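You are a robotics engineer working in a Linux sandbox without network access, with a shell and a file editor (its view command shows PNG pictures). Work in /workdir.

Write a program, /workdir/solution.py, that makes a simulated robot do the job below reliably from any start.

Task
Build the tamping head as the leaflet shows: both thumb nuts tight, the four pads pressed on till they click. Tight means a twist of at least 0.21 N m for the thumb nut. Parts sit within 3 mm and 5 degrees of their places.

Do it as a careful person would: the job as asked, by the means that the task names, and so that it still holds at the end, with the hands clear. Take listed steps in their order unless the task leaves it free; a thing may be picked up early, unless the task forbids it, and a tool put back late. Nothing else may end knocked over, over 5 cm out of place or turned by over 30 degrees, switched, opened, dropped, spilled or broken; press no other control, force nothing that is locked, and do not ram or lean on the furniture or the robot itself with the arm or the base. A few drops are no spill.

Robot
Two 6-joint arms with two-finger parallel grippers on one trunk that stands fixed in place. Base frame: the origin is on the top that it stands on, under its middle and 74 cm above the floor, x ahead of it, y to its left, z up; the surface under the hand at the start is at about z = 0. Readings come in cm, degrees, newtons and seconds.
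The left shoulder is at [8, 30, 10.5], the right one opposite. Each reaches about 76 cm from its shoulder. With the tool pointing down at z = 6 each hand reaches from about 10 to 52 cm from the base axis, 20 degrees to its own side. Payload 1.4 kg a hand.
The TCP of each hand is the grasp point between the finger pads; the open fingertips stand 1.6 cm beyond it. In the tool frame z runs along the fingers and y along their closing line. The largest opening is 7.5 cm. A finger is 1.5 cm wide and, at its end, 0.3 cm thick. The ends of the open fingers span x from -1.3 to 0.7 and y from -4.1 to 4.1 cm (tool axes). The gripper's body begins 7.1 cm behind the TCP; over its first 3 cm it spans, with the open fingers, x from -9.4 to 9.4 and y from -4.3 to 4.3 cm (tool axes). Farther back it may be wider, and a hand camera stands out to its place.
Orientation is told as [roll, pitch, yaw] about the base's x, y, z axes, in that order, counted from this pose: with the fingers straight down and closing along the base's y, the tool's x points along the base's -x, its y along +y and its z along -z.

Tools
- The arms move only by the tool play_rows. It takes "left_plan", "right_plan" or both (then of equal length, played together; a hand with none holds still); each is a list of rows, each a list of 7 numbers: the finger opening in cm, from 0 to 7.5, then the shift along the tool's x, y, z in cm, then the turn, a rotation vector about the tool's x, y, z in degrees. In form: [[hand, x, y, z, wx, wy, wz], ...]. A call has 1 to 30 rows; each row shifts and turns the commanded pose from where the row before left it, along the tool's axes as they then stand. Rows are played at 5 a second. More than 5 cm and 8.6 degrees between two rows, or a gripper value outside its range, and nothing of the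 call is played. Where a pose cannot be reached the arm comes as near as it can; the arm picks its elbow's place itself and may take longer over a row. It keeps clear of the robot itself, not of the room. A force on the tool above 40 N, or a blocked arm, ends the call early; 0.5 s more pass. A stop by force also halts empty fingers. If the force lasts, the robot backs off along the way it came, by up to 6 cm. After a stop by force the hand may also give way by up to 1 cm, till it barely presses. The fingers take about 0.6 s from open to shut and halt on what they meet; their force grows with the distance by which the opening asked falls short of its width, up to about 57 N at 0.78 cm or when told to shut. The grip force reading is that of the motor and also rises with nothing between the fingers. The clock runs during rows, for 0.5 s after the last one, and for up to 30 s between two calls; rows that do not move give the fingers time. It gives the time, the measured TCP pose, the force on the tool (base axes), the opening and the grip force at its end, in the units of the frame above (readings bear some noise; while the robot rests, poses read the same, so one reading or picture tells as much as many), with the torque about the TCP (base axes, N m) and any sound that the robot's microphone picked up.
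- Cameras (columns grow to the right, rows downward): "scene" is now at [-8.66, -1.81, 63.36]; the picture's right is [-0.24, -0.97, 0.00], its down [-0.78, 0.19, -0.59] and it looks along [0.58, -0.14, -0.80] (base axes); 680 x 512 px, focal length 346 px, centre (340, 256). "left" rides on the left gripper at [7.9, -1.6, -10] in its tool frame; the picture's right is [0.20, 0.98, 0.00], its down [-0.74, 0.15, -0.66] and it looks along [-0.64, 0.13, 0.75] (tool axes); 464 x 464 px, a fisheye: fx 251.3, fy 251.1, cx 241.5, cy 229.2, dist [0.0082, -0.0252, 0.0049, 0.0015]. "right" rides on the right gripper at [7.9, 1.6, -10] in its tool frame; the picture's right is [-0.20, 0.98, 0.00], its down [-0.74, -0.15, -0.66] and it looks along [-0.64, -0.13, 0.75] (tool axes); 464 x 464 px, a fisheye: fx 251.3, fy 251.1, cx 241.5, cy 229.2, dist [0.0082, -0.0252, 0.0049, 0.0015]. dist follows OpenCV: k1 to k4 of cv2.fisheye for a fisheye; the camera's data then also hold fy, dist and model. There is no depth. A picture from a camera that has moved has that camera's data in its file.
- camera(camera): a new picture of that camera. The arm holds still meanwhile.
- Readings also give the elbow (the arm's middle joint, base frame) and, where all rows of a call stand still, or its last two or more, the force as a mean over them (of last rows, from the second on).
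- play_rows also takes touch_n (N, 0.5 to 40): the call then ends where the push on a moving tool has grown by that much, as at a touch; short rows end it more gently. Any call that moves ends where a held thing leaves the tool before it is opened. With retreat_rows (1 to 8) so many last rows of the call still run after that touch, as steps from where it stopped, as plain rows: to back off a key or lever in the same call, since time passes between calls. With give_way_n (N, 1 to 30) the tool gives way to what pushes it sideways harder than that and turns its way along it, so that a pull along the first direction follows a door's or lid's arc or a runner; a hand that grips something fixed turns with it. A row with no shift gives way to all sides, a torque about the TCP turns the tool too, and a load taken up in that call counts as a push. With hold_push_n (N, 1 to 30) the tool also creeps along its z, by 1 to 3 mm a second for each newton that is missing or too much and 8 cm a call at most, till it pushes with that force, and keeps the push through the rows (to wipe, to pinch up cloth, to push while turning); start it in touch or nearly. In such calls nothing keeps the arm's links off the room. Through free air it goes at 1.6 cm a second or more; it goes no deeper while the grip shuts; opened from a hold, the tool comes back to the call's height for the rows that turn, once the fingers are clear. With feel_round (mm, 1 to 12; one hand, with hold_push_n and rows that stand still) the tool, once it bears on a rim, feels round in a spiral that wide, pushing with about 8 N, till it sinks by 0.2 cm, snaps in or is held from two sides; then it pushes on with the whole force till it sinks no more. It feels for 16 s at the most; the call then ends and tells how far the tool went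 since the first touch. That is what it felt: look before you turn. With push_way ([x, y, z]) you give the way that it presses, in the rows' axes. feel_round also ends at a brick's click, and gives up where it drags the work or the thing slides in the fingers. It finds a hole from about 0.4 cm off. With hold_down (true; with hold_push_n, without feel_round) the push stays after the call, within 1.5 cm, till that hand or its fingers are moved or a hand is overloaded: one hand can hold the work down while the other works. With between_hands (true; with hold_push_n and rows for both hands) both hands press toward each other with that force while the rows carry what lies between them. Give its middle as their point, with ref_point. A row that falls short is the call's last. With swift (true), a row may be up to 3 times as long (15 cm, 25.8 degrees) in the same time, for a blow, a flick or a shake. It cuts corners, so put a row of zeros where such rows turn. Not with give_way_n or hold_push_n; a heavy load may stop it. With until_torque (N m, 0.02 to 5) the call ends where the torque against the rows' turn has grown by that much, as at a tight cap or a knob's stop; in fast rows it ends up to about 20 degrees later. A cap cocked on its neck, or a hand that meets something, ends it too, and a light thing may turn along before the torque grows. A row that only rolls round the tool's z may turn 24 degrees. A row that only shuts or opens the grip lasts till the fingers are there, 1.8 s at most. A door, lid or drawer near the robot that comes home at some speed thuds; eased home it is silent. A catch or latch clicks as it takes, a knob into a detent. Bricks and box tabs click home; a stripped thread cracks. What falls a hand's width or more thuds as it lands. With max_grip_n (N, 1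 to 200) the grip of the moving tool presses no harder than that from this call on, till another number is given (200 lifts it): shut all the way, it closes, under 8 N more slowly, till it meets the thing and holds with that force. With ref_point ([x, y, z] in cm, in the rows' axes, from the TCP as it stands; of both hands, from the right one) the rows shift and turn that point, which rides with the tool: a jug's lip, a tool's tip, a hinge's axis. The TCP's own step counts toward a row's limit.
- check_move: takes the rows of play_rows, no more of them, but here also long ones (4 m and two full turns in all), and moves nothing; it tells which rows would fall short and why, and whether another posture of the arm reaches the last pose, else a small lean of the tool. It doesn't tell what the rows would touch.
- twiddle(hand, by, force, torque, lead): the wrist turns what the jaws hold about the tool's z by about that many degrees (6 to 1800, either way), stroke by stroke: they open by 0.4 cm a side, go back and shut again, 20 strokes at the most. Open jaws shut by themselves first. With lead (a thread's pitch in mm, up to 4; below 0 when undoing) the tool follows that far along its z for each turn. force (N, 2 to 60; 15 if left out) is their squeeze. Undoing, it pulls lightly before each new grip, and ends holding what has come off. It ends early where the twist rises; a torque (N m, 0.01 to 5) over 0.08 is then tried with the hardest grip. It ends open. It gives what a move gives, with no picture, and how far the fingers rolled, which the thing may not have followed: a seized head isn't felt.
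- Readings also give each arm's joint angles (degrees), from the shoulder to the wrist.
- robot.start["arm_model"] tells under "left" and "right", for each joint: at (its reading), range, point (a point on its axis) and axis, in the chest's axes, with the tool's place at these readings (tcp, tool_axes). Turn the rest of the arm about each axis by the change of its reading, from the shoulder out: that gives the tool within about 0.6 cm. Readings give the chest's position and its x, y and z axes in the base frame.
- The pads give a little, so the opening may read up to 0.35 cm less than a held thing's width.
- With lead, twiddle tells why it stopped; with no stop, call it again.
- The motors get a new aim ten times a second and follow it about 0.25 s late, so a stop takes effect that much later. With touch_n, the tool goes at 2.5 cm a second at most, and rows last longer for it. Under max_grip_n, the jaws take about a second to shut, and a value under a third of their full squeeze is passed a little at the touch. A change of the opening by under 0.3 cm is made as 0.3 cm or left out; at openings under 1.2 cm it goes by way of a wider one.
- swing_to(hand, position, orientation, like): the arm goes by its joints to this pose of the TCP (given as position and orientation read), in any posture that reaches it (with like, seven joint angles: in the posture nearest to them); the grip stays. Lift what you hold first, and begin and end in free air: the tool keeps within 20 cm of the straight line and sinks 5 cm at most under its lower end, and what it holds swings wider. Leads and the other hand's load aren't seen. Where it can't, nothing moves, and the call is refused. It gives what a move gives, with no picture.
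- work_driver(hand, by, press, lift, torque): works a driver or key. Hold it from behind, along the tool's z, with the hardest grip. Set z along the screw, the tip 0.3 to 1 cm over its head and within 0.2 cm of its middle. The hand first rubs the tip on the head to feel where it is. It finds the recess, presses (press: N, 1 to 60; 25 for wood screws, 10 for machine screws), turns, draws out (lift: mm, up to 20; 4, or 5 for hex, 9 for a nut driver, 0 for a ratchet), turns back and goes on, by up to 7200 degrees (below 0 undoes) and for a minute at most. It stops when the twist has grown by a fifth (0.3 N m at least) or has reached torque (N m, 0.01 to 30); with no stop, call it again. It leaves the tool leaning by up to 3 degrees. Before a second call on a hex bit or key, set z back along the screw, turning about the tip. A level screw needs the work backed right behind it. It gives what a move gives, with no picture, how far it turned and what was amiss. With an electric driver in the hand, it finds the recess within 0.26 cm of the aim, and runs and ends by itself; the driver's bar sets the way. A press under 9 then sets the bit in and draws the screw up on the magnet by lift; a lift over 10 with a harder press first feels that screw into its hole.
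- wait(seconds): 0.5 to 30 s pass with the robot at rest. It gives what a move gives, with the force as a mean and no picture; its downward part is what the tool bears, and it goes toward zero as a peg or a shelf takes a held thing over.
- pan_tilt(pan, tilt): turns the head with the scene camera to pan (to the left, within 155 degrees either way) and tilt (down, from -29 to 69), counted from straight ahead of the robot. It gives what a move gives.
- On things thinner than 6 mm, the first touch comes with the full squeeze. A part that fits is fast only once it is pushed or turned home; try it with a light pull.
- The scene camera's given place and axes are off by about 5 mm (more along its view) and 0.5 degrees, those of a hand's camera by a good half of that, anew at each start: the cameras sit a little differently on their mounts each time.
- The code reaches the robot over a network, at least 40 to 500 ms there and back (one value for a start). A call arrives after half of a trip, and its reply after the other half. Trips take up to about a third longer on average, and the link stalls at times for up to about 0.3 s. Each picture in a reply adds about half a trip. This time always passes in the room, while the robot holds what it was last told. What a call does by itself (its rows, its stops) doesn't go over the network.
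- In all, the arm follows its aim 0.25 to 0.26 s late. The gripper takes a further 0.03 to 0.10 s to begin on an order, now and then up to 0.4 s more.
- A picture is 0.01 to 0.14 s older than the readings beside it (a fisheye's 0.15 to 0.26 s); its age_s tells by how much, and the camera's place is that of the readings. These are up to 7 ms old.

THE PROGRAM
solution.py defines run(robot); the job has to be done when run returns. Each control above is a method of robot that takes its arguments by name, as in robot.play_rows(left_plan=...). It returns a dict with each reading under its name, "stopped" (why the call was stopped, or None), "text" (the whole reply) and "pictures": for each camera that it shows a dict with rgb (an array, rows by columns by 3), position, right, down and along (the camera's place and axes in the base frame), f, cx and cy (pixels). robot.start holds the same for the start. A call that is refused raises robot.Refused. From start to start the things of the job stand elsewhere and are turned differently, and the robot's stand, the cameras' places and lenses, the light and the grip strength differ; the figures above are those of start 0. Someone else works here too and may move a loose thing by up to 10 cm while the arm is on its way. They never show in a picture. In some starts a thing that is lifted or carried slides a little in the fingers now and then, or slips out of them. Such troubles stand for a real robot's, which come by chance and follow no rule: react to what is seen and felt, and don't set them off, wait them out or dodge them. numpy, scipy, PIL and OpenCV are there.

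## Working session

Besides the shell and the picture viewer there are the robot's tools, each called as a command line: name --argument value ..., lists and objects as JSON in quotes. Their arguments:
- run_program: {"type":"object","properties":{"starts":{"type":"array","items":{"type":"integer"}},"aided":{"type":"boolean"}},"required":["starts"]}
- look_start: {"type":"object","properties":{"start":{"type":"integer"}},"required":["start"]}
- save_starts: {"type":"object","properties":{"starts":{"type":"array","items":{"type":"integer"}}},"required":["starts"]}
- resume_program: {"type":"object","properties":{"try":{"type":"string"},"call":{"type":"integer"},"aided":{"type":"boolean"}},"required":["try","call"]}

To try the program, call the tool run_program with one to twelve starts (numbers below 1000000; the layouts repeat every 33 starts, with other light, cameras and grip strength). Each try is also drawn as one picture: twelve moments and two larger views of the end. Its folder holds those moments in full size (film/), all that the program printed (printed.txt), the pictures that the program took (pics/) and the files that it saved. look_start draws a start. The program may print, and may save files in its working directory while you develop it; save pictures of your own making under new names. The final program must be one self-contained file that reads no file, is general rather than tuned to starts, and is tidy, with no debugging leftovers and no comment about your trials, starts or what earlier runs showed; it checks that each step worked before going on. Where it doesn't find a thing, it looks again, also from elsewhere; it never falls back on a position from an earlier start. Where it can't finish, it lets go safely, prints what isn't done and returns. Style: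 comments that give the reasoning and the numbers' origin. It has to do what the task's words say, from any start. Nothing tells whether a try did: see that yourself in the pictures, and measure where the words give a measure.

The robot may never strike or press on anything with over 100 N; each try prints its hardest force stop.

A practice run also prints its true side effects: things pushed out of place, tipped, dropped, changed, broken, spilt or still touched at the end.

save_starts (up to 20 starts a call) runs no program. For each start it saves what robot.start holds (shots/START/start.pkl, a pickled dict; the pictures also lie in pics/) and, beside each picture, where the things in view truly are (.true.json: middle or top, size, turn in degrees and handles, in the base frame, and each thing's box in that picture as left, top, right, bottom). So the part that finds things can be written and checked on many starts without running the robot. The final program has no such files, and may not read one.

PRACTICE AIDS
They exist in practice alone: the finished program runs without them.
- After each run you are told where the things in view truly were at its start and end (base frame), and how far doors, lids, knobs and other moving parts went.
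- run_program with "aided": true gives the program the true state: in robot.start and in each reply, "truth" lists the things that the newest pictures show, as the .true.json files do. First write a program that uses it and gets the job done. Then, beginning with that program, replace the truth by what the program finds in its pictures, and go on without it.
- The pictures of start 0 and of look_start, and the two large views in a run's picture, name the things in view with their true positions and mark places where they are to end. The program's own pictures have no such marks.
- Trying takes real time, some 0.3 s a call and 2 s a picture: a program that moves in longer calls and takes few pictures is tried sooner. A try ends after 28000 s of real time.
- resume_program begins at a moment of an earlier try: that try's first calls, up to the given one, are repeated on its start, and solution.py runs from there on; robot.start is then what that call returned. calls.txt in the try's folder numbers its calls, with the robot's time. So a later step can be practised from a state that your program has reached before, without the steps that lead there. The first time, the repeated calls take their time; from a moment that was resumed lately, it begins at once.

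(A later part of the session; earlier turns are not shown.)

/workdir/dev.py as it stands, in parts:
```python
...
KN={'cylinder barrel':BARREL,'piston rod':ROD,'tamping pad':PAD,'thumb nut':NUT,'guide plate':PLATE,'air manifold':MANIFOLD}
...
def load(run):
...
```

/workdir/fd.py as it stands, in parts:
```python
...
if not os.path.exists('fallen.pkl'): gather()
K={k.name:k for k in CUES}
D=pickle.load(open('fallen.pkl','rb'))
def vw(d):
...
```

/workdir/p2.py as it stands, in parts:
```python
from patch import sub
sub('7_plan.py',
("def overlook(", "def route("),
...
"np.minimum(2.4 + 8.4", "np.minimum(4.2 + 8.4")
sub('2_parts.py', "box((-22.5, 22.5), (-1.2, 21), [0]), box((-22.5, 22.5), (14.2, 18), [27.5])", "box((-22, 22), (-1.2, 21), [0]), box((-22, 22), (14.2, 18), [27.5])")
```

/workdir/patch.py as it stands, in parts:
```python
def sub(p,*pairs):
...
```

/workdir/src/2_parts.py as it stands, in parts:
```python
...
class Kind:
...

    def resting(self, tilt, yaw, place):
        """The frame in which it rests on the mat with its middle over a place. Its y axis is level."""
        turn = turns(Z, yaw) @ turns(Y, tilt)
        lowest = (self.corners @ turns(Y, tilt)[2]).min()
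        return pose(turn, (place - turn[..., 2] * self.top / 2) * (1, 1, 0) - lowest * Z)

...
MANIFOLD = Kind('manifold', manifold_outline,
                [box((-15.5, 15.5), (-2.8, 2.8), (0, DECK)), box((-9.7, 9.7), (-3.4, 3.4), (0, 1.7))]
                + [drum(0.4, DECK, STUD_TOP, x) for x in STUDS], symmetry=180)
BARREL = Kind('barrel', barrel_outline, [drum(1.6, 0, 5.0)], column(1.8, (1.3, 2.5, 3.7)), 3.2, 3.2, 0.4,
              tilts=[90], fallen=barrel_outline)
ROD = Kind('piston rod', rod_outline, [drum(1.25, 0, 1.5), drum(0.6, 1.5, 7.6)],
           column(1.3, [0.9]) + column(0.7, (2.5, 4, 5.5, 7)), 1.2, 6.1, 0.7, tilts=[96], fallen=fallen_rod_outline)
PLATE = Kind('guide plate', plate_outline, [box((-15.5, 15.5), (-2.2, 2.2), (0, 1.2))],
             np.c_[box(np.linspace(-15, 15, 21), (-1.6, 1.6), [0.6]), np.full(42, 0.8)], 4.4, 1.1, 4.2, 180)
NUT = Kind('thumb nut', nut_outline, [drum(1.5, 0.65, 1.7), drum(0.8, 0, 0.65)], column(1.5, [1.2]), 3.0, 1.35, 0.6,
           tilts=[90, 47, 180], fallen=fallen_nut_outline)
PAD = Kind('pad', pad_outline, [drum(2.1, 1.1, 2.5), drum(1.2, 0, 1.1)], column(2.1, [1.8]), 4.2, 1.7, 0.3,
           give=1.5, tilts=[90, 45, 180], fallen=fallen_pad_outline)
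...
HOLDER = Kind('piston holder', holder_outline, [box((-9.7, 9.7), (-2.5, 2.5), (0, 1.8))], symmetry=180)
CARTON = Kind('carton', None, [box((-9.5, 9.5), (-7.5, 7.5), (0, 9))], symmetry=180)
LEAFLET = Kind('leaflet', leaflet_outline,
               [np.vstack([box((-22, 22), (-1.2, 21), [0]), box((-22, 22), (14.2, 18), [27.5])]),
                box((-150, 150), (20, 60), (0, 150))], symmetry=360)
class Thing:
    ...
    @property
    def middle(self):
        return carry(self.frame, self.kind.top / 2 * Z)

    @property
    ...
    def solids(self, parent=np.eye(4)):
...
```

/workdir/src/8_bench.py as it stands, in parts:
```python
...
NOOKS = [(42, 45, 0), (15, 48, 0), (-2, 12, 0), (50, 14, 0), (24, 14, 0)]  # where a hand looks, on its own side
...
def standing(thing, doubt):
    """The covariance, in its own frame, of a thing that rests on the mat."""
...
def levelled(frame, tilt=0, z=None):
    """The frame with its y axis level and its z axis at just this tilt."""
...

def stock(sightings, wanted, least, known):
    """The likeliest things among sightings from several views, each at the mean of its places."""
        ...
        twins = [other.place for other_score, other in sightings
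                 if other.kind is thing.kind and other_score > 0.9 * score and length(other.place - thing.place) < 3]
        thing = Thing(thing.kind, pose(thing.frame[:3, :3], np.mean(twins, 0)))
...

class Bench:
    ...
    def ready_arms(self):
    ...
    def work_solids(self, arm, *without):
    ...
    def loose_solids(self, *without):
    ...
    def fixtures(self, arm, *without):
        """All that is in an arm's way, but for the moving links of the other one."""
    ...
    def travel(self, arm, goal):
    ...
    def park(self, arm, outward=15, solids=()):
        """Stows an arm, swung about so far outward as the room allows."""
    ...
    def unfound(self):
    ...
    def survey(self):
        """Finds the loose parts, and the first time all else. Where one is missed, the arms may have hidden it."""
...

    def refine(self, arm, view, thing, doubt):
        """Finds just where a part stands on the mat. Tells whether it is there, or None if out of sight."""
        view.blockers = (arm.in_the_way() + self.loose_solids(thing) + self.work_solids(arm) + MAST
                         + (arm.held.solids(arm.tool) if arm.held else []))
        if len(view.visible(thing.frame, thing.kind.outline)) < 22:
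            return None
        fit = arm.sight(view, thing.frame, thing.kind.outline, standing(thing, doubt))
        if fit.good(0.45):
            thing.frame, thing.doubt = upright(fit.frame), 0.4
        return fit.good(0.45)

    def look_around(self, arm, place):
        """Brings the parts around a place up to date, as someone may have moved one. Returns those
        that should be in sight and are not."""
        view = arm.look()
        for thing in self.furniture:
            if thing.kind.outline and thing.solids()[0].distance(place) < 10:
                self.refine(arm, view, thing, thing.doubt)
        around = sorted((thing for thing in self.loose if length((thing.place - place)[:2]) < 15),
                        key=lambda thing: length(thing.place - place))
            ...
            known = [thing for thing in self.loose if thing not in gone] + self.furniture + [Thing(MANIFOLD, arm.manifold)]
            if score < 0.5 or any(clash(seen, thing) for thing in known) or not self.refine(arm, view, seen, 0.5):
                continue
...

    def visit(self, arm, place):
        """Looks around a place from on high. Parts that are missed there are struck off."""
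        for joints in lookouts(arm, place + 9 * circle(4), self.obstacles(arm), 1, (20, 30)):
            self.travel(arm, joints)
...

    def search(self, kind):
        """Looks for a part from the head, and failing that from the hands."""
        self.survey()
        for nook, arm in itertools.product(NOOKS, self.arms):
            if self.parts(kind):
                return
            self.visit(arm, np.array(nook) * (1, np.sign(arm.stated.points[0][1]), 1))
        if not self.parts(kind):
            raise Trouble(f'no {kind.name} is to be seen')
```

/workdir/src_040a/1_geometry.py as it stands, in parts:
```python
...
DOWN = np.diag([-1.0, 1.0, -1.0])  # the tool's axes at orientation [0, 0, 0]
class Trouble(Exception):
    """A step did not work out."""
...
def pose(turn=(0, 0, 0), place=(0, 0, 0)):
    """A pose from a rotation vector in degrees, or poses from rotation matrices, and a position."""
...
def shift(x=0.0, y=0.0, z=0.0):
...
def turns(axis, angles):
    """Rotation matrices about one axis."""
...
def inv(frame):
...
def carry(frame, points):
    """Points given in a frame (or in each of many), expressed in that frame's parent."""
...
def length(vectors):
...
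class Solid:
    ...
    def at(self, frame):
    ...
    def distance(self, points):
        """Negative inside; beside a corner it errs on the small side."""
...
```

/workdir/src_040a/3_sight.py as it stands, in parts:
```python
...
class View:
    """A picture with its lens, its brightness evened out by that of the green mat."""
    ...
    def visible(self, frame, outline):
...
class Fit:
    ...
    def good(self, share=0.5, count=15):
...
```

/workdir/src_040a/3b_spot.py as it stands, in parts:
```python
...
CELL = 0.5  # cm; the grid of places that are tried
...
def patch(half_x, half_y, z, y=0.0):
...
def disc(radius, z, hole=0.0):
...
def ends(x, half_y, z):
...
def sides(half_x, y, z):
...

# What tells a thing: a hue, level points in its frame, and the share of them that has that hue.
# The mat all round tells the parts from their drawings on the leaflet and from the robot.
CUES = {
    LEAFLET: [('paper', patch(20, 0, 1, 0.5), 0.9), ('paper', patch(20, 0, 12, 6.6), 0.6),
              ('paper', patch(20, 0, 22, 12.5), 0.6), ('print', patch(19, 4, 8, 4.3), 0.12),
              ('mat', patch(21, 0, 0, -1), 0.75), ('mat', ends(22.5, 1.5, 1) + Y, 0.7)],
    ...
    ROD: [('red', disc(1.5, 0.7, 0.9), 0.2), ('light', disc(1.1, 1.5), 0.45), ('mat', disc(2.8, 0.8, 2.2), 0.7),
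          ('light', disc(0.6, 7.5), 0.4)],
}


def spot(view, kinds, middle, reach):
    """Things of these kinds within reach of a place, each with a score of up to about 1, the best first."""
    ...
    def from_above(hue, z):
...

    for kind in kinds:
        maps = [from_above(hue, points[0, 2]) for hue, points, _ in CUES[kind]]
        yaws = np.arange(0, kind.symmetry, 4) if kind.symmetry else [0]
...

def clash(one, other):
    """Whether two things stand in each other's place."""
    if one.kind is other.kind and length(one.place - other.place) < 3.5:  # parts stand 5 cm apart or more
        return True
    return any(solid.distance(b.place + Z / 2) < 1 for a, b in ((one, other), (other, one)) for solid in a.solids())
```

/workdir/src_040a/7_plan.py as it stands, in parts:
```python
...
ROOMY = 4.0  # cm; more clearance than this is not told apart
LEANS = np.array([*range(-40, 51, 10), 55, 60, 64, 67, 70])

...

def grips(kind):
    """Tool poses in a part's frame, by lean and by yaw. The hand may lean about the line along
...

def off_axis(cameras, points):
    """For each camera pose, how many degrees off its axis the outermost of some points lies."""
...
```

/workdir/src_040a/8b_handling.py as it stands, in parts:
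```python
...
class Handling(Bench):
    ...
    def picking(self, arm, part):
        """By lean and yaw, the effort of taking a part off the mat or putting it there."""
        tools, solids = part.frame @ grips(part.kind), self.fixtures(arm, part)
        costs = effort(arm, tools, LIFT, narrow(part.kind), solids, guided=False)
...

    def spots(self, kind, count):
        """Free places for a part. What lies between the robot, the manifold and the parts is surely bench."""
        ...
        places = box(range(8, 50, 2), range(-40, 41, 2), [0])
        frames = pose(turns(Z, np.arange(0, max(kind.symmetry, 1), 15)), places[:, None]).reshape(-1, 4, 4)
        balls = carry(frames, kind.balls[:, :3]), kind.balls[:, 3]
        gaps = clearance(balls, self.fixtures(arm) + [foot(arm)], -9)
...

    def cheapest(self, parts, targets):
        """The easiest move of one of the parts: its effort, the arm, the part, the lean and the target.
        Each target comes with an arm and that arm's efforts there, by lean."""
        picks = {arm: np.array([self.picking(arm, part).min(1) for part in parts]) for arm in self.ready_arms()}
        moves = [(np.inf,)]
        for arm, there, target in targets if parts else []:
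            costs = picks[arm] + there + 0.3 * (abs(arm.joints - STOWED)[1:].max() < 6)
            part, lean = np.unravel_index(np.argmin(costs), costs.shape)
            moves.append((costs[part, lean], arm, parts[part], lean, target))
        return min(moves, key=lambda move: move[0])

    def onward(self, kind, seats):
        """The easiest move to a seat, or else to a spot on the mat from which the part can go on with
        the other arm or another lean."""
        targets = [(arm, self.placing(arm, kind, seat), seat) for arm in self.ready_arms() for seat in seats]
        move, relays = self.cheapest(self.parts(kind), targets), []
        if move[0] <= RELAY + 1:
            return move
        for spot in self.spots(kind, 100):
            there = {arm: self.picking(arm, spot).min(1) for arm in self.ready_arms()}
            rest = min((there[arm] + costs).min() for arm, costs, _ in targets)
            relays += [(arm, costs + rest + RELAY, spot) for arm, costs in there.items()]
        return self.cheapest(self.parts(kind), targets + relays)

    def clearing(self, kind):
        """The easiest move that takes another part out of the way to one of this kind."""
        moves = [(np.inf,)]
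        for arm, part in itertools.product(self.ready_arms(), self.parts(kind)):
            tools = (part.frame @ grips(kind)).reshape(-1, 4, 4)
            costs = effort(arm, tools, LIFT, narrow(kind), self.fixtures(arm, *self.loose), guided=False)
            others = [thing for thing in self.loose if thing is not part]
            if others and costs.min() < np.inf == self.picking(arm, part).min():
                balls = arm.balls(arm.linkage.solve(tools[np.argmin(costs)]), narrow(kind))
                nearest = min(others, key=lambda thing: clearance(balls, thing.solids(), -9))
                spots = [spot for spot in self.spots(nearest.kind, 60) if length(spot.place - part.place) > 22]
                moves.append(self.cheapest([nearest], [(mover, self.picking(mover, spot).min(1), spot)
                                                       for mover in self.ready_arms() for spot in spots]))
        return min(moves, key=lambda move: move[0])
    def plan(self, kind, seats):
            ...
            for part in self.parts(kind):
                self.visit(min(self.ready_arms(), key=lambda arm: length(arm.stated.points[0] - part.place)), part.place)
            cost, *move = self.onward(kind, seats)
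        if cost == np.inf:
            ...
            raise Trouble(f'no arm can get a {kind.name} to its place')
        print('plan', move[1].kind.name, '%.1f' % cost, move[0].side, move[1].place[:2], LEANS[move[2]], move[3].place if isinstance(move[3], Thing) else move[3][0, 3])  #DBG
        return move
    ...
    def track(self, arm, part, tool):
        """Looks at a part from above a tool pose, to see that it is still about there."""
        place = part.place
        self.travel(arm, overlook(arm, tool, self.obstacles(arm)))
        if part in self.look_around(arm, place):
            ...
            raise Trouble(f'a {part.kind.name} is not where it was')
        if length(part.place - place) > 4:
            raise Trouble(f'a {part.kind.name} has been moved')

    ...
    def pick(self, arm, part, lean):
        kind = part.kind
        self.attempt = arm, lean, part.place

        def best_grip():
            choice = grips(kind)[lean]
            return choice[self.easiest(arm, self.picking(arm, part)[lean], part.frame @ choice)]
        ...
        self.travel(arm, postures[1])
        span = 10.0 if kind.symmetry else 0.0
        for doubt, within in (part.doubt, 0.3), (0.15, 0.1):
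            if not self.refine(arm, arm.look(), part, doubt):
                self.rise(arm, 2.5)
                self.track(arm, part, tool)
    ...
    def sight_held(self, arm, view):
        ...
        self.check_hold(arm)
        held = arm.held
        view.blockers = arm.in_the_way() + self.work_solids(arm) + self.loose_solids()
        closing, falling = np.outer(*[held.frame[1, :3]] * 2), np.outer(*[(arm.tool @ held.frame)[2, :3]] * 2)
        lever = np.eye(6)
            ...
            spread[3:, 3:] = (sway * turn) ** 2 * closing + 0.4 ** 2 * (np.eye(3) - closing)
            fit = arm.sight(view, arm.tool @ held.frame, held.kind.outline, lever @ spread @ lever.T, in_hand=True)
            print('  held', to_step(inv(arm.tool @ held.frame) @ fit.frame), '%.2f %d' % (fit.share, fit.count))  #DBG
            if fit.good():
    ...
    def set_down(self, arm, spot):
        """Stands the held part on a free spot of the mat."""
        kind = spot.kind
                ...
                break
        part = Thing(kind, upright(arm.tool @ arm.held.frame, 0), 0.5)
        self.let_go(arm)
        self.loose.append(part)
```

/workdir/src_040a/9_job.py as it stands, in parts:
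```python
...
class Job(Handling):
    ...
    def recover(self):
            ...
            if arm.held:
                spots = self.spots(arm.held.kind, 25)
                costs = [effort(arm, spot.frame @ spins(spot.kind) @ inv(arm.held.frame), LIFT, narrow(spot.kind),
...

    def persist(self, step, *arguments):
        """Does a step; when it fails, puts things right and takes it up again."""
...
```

```bash
cd /workdir && cat > p1.py <<'EOF'
from patch import sub
import re
sub('2_parts.py',
 '''    def middle(self):
        return carry(self.frame, self.kind.top / 2 * Z)
''','''    def site(self):
        """The point of the mat under its middle."""
        return carry(self.frame, self.kind.top / 2 * Z) * (1, 1, 0)
''',
 "    def resting(self, tilt, yaw, place):", "    def resting(self, tilt, yaw, site):",
 "with its middle over a place.", "with its middle over a site.",
 "(place - turn[..., 2]", "(site - turn[..., 2]")
s=open('src/3b_spot.py').read()
s=re.sub(r'\n    (LEAFLET|CARTON|MANIFOLD|PLATE|HOLDER|PAD|BARREL|NUT|ROD): \[', r'\n    (\1, 0): [', s)
s=re.sub(r"\n( {10,})\('", lambda m:'\n'+m[1]+"     ('", s)
open('src/3b_spot.py','w').write(s)
sub('3b_spot.py',
 "# What tells a thing: a hue, level points in its frame, and", "# What tells a thing at a tilt: a hue, level points around its site, and",
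 "('light', disc(0.6, 7.5), 0.4)],\n",
 """('light', disc(0.6, 7.5), 0.4)],
    (BARREL, 90): [('blue', patch(2, 1, 2), 0.8), ('mat', sides(2, 3.5, 1.6), 0.7), ('mat', ends(4.5, 1, 1.6), 0.6)],
    (ROD, 96): [('red', patch(0, 1, 1.6) - 3 * X, 0.5), ('light', patch(2.5, 0, 0.9) + X, 0.75),
                ('mat', sides(2.5, 2, 0.8) + X, 0.75)],
""",
 ("    for kind in kinds:\n        maps", "def clash"),
'''    for (kind, tilt), cues in CUES.items():
        if kind not in kinds:
            continue
        maps = [from_above(hue, points[0, 2]) for hue, points, _ in cues]
        yaws = np.arange(0, 360, 10) if tilt else np.arange(0, max(kind.symmetry, 1), 4)
        # An upright part may look like a fallen one, and is the likelier.
        scores = np.full((len(yaws), len(steps), len(steps)), 0.65 if tilt else 1, np.float32)
        for score, yaw in zip(scores, yaws):
            for shade, (_, points, share) in zip(maps, cues):
                cells = np.round(points @ turns(Z, yaw).T / CELL).astype(int)[:, :2]
                half = abs(cells).max(0)
                kernel = np.zeros(2 * half + 1, np.float32)
                np.add.at(kernel, tuple((cells + half).T), 1 / len(cells) / share)
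                met = cv2.filter2D(shade, -1, kernel, borderType=cv2.BORDER_CONSTANT)
                score *= np.interp(met, (0.4, 1, 1.5), (0, 1, 1.05))
        best = scores.max(0)
        for i, j in np.argwhere((best > 0.3) & (best == cv2.dilate(best, np.ones((9, 9))))):
            found.append((best[i, j], Thing(kind, kind.resting(tilt, yaws[scores[:, i, j].argmax()], grid[i, j]))))
    return sorted(found, key=lambda entry: -entry[0])


''',
 "length(one.place - other.place) < 3.5", "length(one.site - other.site) < 3.5",
 "solid.distance(b.place + Z / 2)", "solid.distance(b.site + Z / 2)")
sub('7_plan.py',
 "LEANS = np.array([*range(-40, 51, 10), 55, 60, 64, 67, 70])", "LEANS = np.array([*range(-170, 51, 10), 55, 60, 64, 67, *range(70, 181, 10)])  # of the hand from a part's axis",
 ("def grips(kind):", "def off_axis"),
'''def grips(kind, tilt=0):
    """Tool poses in a part's frame, by lean and by yaw. The hand may lean about the line along
    which its fingers close: their faces stay upright, and it reaches farther and higher.
    A steep lean brings the camera down among the things on the mat, unless the part is taken near its top."""
    leans = np.radians(LEANS)
    heights = np.minimum(4.2 + 8.4 * np.sin(leans) - 11.8 * np.cos(leans), kind.top - 0.25)
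    heights = np.where((abs(LEANS) <= 70) & (heights > kind.grip), heights, kind.grip)
    frame = kind.resting(tilt, 0, np.zeros(3))
    pinches = frame @ spins(kind) @ pose(turns(Y, -LEANS) @ DOWN, np.outer(heights, Z))[:, None]
    pinches[..., 2, 3] = np.maximum(pinches[..., 2, 3], 1.05)  # the fingertips then end 0.2 cm over the mat
    return inv(frame) @ pinches @ shift(*-PINCH)


def effort(arm, tools, lift, opening, solids, guided=True, lenient=False):
    """How awkward each tool pose is, along with the one a lift above it; infinite where it won't do.
    The fingers have to close level and point downward. A guided part has to move straight up and down.
    A plan keeps a reserve for how a part will lie in the hand; the move itself is judged leniently."""
    costs = np.full(tools.shape[:-2], np.inf)
    level = (abs(tools[..., 2, 1]) < 0.1) & (tools[..., 2, 2] < -0.2)
    tools = tools[level]
    lifted = arm.linkage.solve(shift(z=lift) @ tools) if guided else arm.linkage.above(tools, lift)
    joints = np.stack([arm.linkage.solve(tools), lifted])
    leeway = arm.linkage.leeway(joints - arm.errors[:6]).min(0)
    gaps = np.full(leeway.shape, -np.inf)
    reached = leeway > (1.5 if lenient else 5 if guided else 3)
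    if reached.any():
        balls = arm.balls(joints[:, reached], opening)
        floor = np.where(balls[1] < 1.5, -1.2, -0.3)  # the fingertips may come down to the mat
        gaps[reached] = room(arm, joints[:, reached], balls, solids, floor, opening).min(0)
    cost = (np.maximum(16 - leeway, 0) / 8) ** 2 + (np.maximum(1.3 - gaps, 0) / 0.5) ** 2
    cost += (joints[0, :, 5] / 150) ** 2 + ((joints[0, :, 4] - 90) / 60) ** 2
    cost += (np.maximum(joints[0, :, 0] - 65, 0) / 12) ** 2  # across its chest the robot may balk
    costs[level] = np.where(gaps > (-0.2 if lenient else 0.15), cost, np.inf)
    return costs


''')
sub('8_bench.py',
 "if other.kind is thing.kind and other_score > 0.9 * score and length(other.place - thing.place) < 3]",
 "if (other.kind, other.tilt) == (thing.kind, thing.tilt) and other_score > 0.9 * score\n                 and length(other.place - thing.place) < 3]",
 ("    def refine(", "    def look_around"),
'''    def refine(self, arm, view, thing, doubt):
        """Finds just where and how a thing rests on the mat. Tells whether it is there, or None if out of sight."""
        view.blockers = (arm.in_the_way() + self.loose_solids(thing) + self.work_solids(arm) + MAST
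                         + (arm.held.solids(arm.tool) if arm.held else []))
        if len(view.visible(thing.frame, thing.outline)) < 22:
            return None
        fit, tilt = arm.sight(view, thing.frame, thing.outline, standing(thing, doubt)), thing.tilt
        # It may rest in another way. A fallen part has to fit far better, as one that stands can look much like it.
        least = max(fit.share + (0.05 if tilt else 0.15), 0.72)
        for other in attitudes(thing) if thing.kind.fallen and least < 1 else []:
            trial = arm.sight(view, other.frame, other.outline, standing(other, 1.0))
            if trial.good(least, 30):
                fit, tilt, least = trial, other.tilt, trial.share + (0 if other.tilt else 0.15)
                print('  rests', thing.kind.name, thing.tilt, '->', tilt, '%.2f' % trial.share, self.robot.n)  #DBG
        if fit.good(0.45):
            thing.frame, thing.doubt = levelled(fit.frame, tilt), 0.4
        return fit.good(0.45)

''',
 "def stock(",
'''def attitudes(part):
    """The part as it might rest at its site."""
    return [Thing(part.kind, part.kind.resting(tilt, yaw, part.site)) for tilt in part.kind.tilts
            for yaw in (range(0, 360, 30) if tilt % 180 else [0])]


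def stock(''',
 "if score < 0.5 or any(clash", "if score < 0.4 or any(clash",
 ("    def search(self, kind):", ""),
'''    def search(self, kind):
        """Looks for the parts of a kind from the head, and failing that from the hands."""
        self.survey()
        for place in self.stood[-1:] + [np.array(nook) * (1, side, 1) for nook in NOOKS for side in (1, -1)]:
            if kind not in self.unfound():
                return
            self.visit(place)
        if not self.parts(kind):
            raise Trouble(f'no {kind.name} is to be seen')
''',
 '''    def visit(self, arm, place):
        """Looks around a place from on high. Parts that are missed there are struck off."""
''','''    def visit(self, place):
        """Looks around a place from on high. Parts that are missed there are struck off."""
        arm = min(self.arms, key=lambda arm: length(arm.stated.points[0] - place) + 20 * (not arm.calibrated))
        self.park(self.other(arm))
''')
sub('8b_handling.py',
 "tools, solids = part.frame @ grips(part.kind), self", "tools, solids = part.frame @ grips(part.kind, part.tilt), self",
 "    def spots(self, kind, count):", "    def spots(self, kind, count, tilt=0):",
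 "        frames = pose(turns(Z, np.arange(0, max(kind.symmetry, 1), 15)), places[:, None]).reshape(-1, 4, 4)\n",
 "        yaws = np.arange(0, 360 if tilt else max(kind.symmetry, 1), 15)\n        frames = kind.resting(tilt, yaws, places[:, None]).reshape(-1, 4, 4)\n",
 ("    def cheapest(", "    def clearing"),
'''    def cheapest(self, parts, targets):
        """The easiest move of one of the parts: its effort, the arm, the part, the lean and the target.
        Each target comes with an arm and that arm's efforts there, by lean."""
        picks = {arm: np.array([self.picking(arm, part).min(1) for part in parts]) for arm in self.ready_arms()}
        fallen, moves = np.array([part.tilt > 0 for part in parts]), [(np.inf,)]
        for arm, there, target in targets if parts else []:
            costs = picks[arm] + there + 0.3 * (abs(arm.joints - STOWED)[1:].max() < 6)
            if not isinstance(target, Thing):
                costs[fallen] = np.inf  # only a part that has stood on the mat lies true enough in the hand for a seat
            part, lean = np.unravel_index(np.argmin(costs), costs.shape)
            moves.append((costs[part, lean], arm, parts[part], lean, target))
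        return min(moves, key=lambda move: move[0])

    def relays(self, kind, tilt, targets):
        """Spots on the mat as targets; their efforts include that of going on from there to one of these."""
        relays = []
        for spot in self.spots(kind, 200 if tilt else 100, tilt):
            there = {arm: self.picking(arm, spot).min(1) for arm in self.ready_arms()}
            rest = min((there[arm] + costs).min() for arm, costs, _ in targets)
            relays += [(arm, costs + rest + RELAY, spot) for arm, costs in there.items()]
        return relays

    def onward(self, kind, seats):
        """The easiest move to a seat, or else to a spot on the mat from which the part can go on with the other
        arm or another lean. So close to the mat the hand can turn a part over by little more than a right
        angle, so a fallen one may first have to be laid on its side, the way round that suits."""
        parts = self.parts(kind)
        targets = [(arm, self.placing(arm, kind, seat), seat) for arm in self.ready_arms() for seat in seats]
        move = self.cheapest(parts, targets)
        if move[0] <= RELAY + 1:
            return move
        relays = self.relays(kind, 0, targets)
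        if relays and any(part.tilt for part in parts):
            relays += self.relays(kind, kind.tilts[1], relays)
        return self.cheapest(parts, targets + relays)

''',
 "(part.frame @ grips(kind)).reshape(-1, 4, 4)", "(part.frame @ grips(kind, part.tilt)).reshape(-1, 4, 4)",
 "                self.visit(min(self.ready_arms(), key=lambda arm: length(arm.stated.points[0] - part.place)), part.place)\n", "                self.visit(part.site)\n",
 "move[1].place[:2], LEANS[move[2]], move[3].place if", "move[1].site[:2], move[1].tilt, LEANS[move[2]], (move[3].site[:2], move[3].tilt) if",
 "        place = part.place\n        self.travel(arm, overlook", "        place, tilt = part.place, part.tilt\n        self.travel(arm, overlook",
 "        if length(part.place - place) > 4:\n            raise Trouble(f'a {part.kind.name} has been moved')",
 "        if length(part.place - place) > 4 or part.tilt != tilt:\n            raise Trouble(f'a {part.kind.name} rests otherwise than it seemed to')",
 "        kind = part.kind\n        self.attempt = arm, lean, part.place", "        kind, tilt = part.kind, part.tilt\n        self.attempt = arm, lean, part.place",
 "choice = grips(kind)[lean]", "choice = grips(kind, tilt)[lean]",
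 ("        span = 10.0 if kind.symmetry else 0.0", "                self.rise(arm, 2.5)"),
'''        span = 10.0 if kind.symmetry else 5.0 if tilt % 180 else 0.0
        for doubt, within, leeway in (part.doubt, 0.3, 2.5), (0.15, 0.1, 1.0):
            place = part.place
            if not self.refine(arm, arm.look(), part, doubt) or part.tilt != tilt or length(part.place - place) > leeway:
''',
 ("            fit = arm.sight(view, arm.tool @ held.frame", "            print('  held'"),
 "            fit = arm.sight(view, carried.frame, carried.outline, lever @ spread @ lever.T, in_hand=True)\n",
 "        held = arm.held\n        view.blockers", "        held, carried = arm.held, Thing(arm.held.kind, arm.tool @ arm.held.frame)\n        view.blockers",
 "np.outer(*[(arm.tool @ held.frame)[2, :3]] * 2)", "np.outer(*[carried.frame[2, :3]] * 2)",
 '"""Stands the held part on a free spot of the mat."""', '"""Puts the held part down on a free spot of the mat."""',
 "        part = Thing(kind, upright(arm.tool @ arm.held.frame, 0), 0.5)\n",
 "        frame = arm.tool @ arm.held.frame @ inv(spins(kind)[best])\n        part = Thing(kind, levelled(frame, spot.tilt, spot.place[2]), 0.5)\n")
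sub('9_job.py',
 ("                spots = self.spots(arm.held.kind, 25)", "    def persist"),
'''                self.set_down(arm, self.handiest(arm))

    def handiest(self, arm):
        """The easiest spot for the held part, upright if that can be."""
        kind = arm.held.kind
        spots = [spot for tilt in kind.tilts[:2] for spot in self.spots(kind, 40, tilt)]
        return min(spots, key=lambda spot: spot.tilt + effort(
            arm, spot.frame @ spins(kind) @ inv(arm.held.frame), LIFT, narrow(kind), self.fixtures(arm), False).min())

''')
EOF
python3 p1.py; sed -i 's/for k in CUES}/for k,_ in CUES}/' dev.py dry.py fd.py tail.py; grep -n "upright(\|\.middle" src/*.py; sed -n '/^CUES/,/^}/p' src/3b_spot.py; cat > t.py <<'EOF'
from fd import *
for s in (0,7,20,29):
    L=load('038_start%d'%s)
    for n,p in L['scenes']:
        if n<150: continue
        t0=time.time();v=View(p);v.blockers=MAST;A=L['truth'][n];T=[t for t in A if t['tilt']>80];S=spot(v,[BARREL,ROD],(35,0),65)
        near_=lambda x,t:x.kind is KN.get(t['name']) and length(x.site[:2]-t['centre'][:2])<4.5
        print(s,n,[(t['name'][-3:],*max([(round(float(sc),2),round(float(length(x.site[:2]-t['centre'][:2])),1)) for sc,x in S if near_(x,t) and x.tilt]+[(0,)])) for t in T],'false',[(x.kind.name[-3:],round(float(sc),2),x.site[:2].round()) for sc,x in S if x.tilt and sc>.4 and not any(near_(x,t) for t in A)],'%.1f'%(time.time()-t0))
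for kind in BARREL,ROD:
    o=[]
    for d in D:
        if d['kind']==kind.name:
            S=spot(vw(d),[kind],d['centre'],12);o.append(max([sc for sc,x in S if x.tilt and length(x.site[:2]-d['centre'][:2])<2]+[0]))
    print(np.sort(o))
EOF
python3 t.py
```

```text
CUES = {
    (LEAFLET, 0): [('paper', patch(20, 0, 1, 0.5), 0.9), ('paper', patch(20, 0, 12, 6.6), 0.6),
                   ('paper', patch(20, 0, 22, 12.5), 0.6), ('print', patch(19, 4, 8, 4.3), 0.12),
                   ('mat', patch(21, 0, 0, -1), 0.75), ('mat', ends(22.5, 1.5, 1) + Y, 0.7)],
    (CARTON, 0): [('card', patch(7.5, 5, 8), 0.9)],
    (MANIFOLD, 0): [('light', patch(15, 2.5, DECK), 0.9), ('mat', sides(15, 5, 1.5), 0.7), ('mat', ends(17, 2, 1.5), 0.6)],
    (PLATE, 0): [('black', sides(15, 1.5, 1.2), 0.9), ('mat', sides(15, 3.5, 0.6), 0.8), ('mat', ends(16.5, 1.5, 0.6), 0.7),
                 ('brass', np.vstack([disc(1.05, 1.2, 0.6) + (x, 0, 0) for x in PORTS]), 0.3)],
    (HOLDER, 0): [('black', patch(9, 1.5, 1.6), 0.9), ('mat', sides(9, 3.5, 0.8), 0.8), ('mat', ends(10.5, 1.5, 0.8), 0.8)],
    (PAD, 0): [('white', disc(1.8, 2.5), 0.95), ('mat', disc(3.4, 1.8, 2.8), 0.75)],
    (BARREL, 0): [('blue', disc(1.5, 0.7), 0.7), ('blue', disc(1.5, 4.5), 0.7), ('mat', disc(3.1, 0, 2.5), 0.55),
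                  ('mat', disc(3.1, 5, 2.5), 0.4)],
    (NUT, 0): [('brass', disc(1.3, 1.6, 0.4), 0.8), ('mat', disc(2.8, 1.2, 2.2), 0.75)],
    (ROD, 0): [('red', disc(1.5, 0.7, 0.9), 0.2), ('light', disc(1.1, 1.5), 0.45), ('mat', disc(2.8, 0.8, 2.2), 0.7),
               ('light', disc(0.6, 7.5), 0.4)],
    (BARREL, 90): [('blue', patch(2, 1, 2), 0.8), ('mat', sides(2, 3.5, 1.6), 0.7), ('mat', ends(4.5, 1, 1.6), 0.6)],
    (ROD, 96): [('red', patch(0, 1, 1.6) - 3 * X, 0.5), ('light', patch(2.5, 0, 0.9) + X, 0.75),
                ('mat', sides(2.5, 2, 0.8) + X, 0.75)],
}
0 168 [('rel', 0.73, 0.5), ('rod', 0.73, 0.4)] false [] 0.7
0 170 [('rel', 0.73, 0.5), ('rod', 0.73, 0.1)] false [] 0.6
0 172 [('rel', 0.73, 0.9), ('rod', 0.73, 0.4)] false [] 0.6
7 164 [('rod', 0.73, 0.9), ('rel', 0.73, 1.3)] false [('rod', 0.45, array([49.,  5.])), ('rod', 0.4, array([ 37., -31.]))] 0.6
7 166 [('rod', 0.73, 1.0), ('rel', 0.72, 1.7)] false [] 0.6
7 168 [('rod', 0.72, 1.3), ('rel', 0.73, 1.4)] false [('rod', 0.47, array([50.,  5.]))] 0.6
20 182 [('rel', 0.73, 0.9), ('rod', 0.54, 1.3)] false [('rod', 0.51, array([ 62., -44.]))] 0.6
20 184 [('rel', 0.73, 1.1), ('rod', 0)] false [('rod', 0.55, array([ 62., -45.])), ('rod', 0.42, array([ 15., -40.]))] 0.6
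20 186 [('rel', 0.73, 1.1), ('rod', 0)] false [('rod', 0.53, array([14., 37.]))] 0.6
29 180 [('rod', 0.73, 0.4), ('rel', 0.7, 1.0)] false [] 0.6
29 182 [('rod', 0.73, 0.4), ('rel', 0.68, 0.5)] false [] 0.6
29 184 [('rod', 0.73, 0.3), ('rel', 0)] false [] 0.6
[0.   0.68 0.71 0.72 0.72 0.73 0.73 0.73 0.73 0.73 0.73 0.73 0.73 0.73 0.73 0.73 0.73 0.73 0.73 0.73 0.73 0.73 0.73 0.73 0.73]
[0.   0.69 0.72 0.72 0.72 0.72 0.72 0.73 0.73 0.73 0.73 0.73 0.73 0.73 0.73 0.73]
```

```bash
cd /workdir && ls && wc -l src/*.py && cat build.sh
```

```text
__pycache__
build.sh
cal2.py
cal3.py
cal_lib.py
dev.py
dry.py
e0.py
e1.py
e2.py
e3.py
e4.py
e5.py
e6.py
e7.py
e8.py
e_nop.py
fallen.pkl
fd.py
fits.pkl
flip.py
furn.pkl
furn2.pkl
mont.py
nl.sh
old
olddev.py
p1.py
p2.py
patch.py
pics
probe.pkl
runs
shots
solution.py
spots.pkl
src
src_030
src_032
src_036
src_038
src_039
src_040a
start0
t.py
t2.py
tail.py
v
why.py
   152 src/1_geometry.py
   262 src/2_parts.py
   161 src/3_sight.py
   109 src/3b_spot.py
   150 src/4_linkage.py
   246 src/5_arm.py
   105 src/6_belief.py
   186 src/7_plan.py
   253 src/8_bench.py
   355 src/8b_handling.py
   304 src/9_job.py
  2283 total
#!/bin/bash
# build.sh -> final solution.py ; build.sh exp.py -> with the dev harness and an experiment
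cd /workdir
if [ -n "$1" ]; then cat src/[0-9]*.py tail.py "$@" > solution.py; else cat src/[0-9]*.py | grep -v '#DBG$' > solution.py; fi
python -m py_compile solution.py
```

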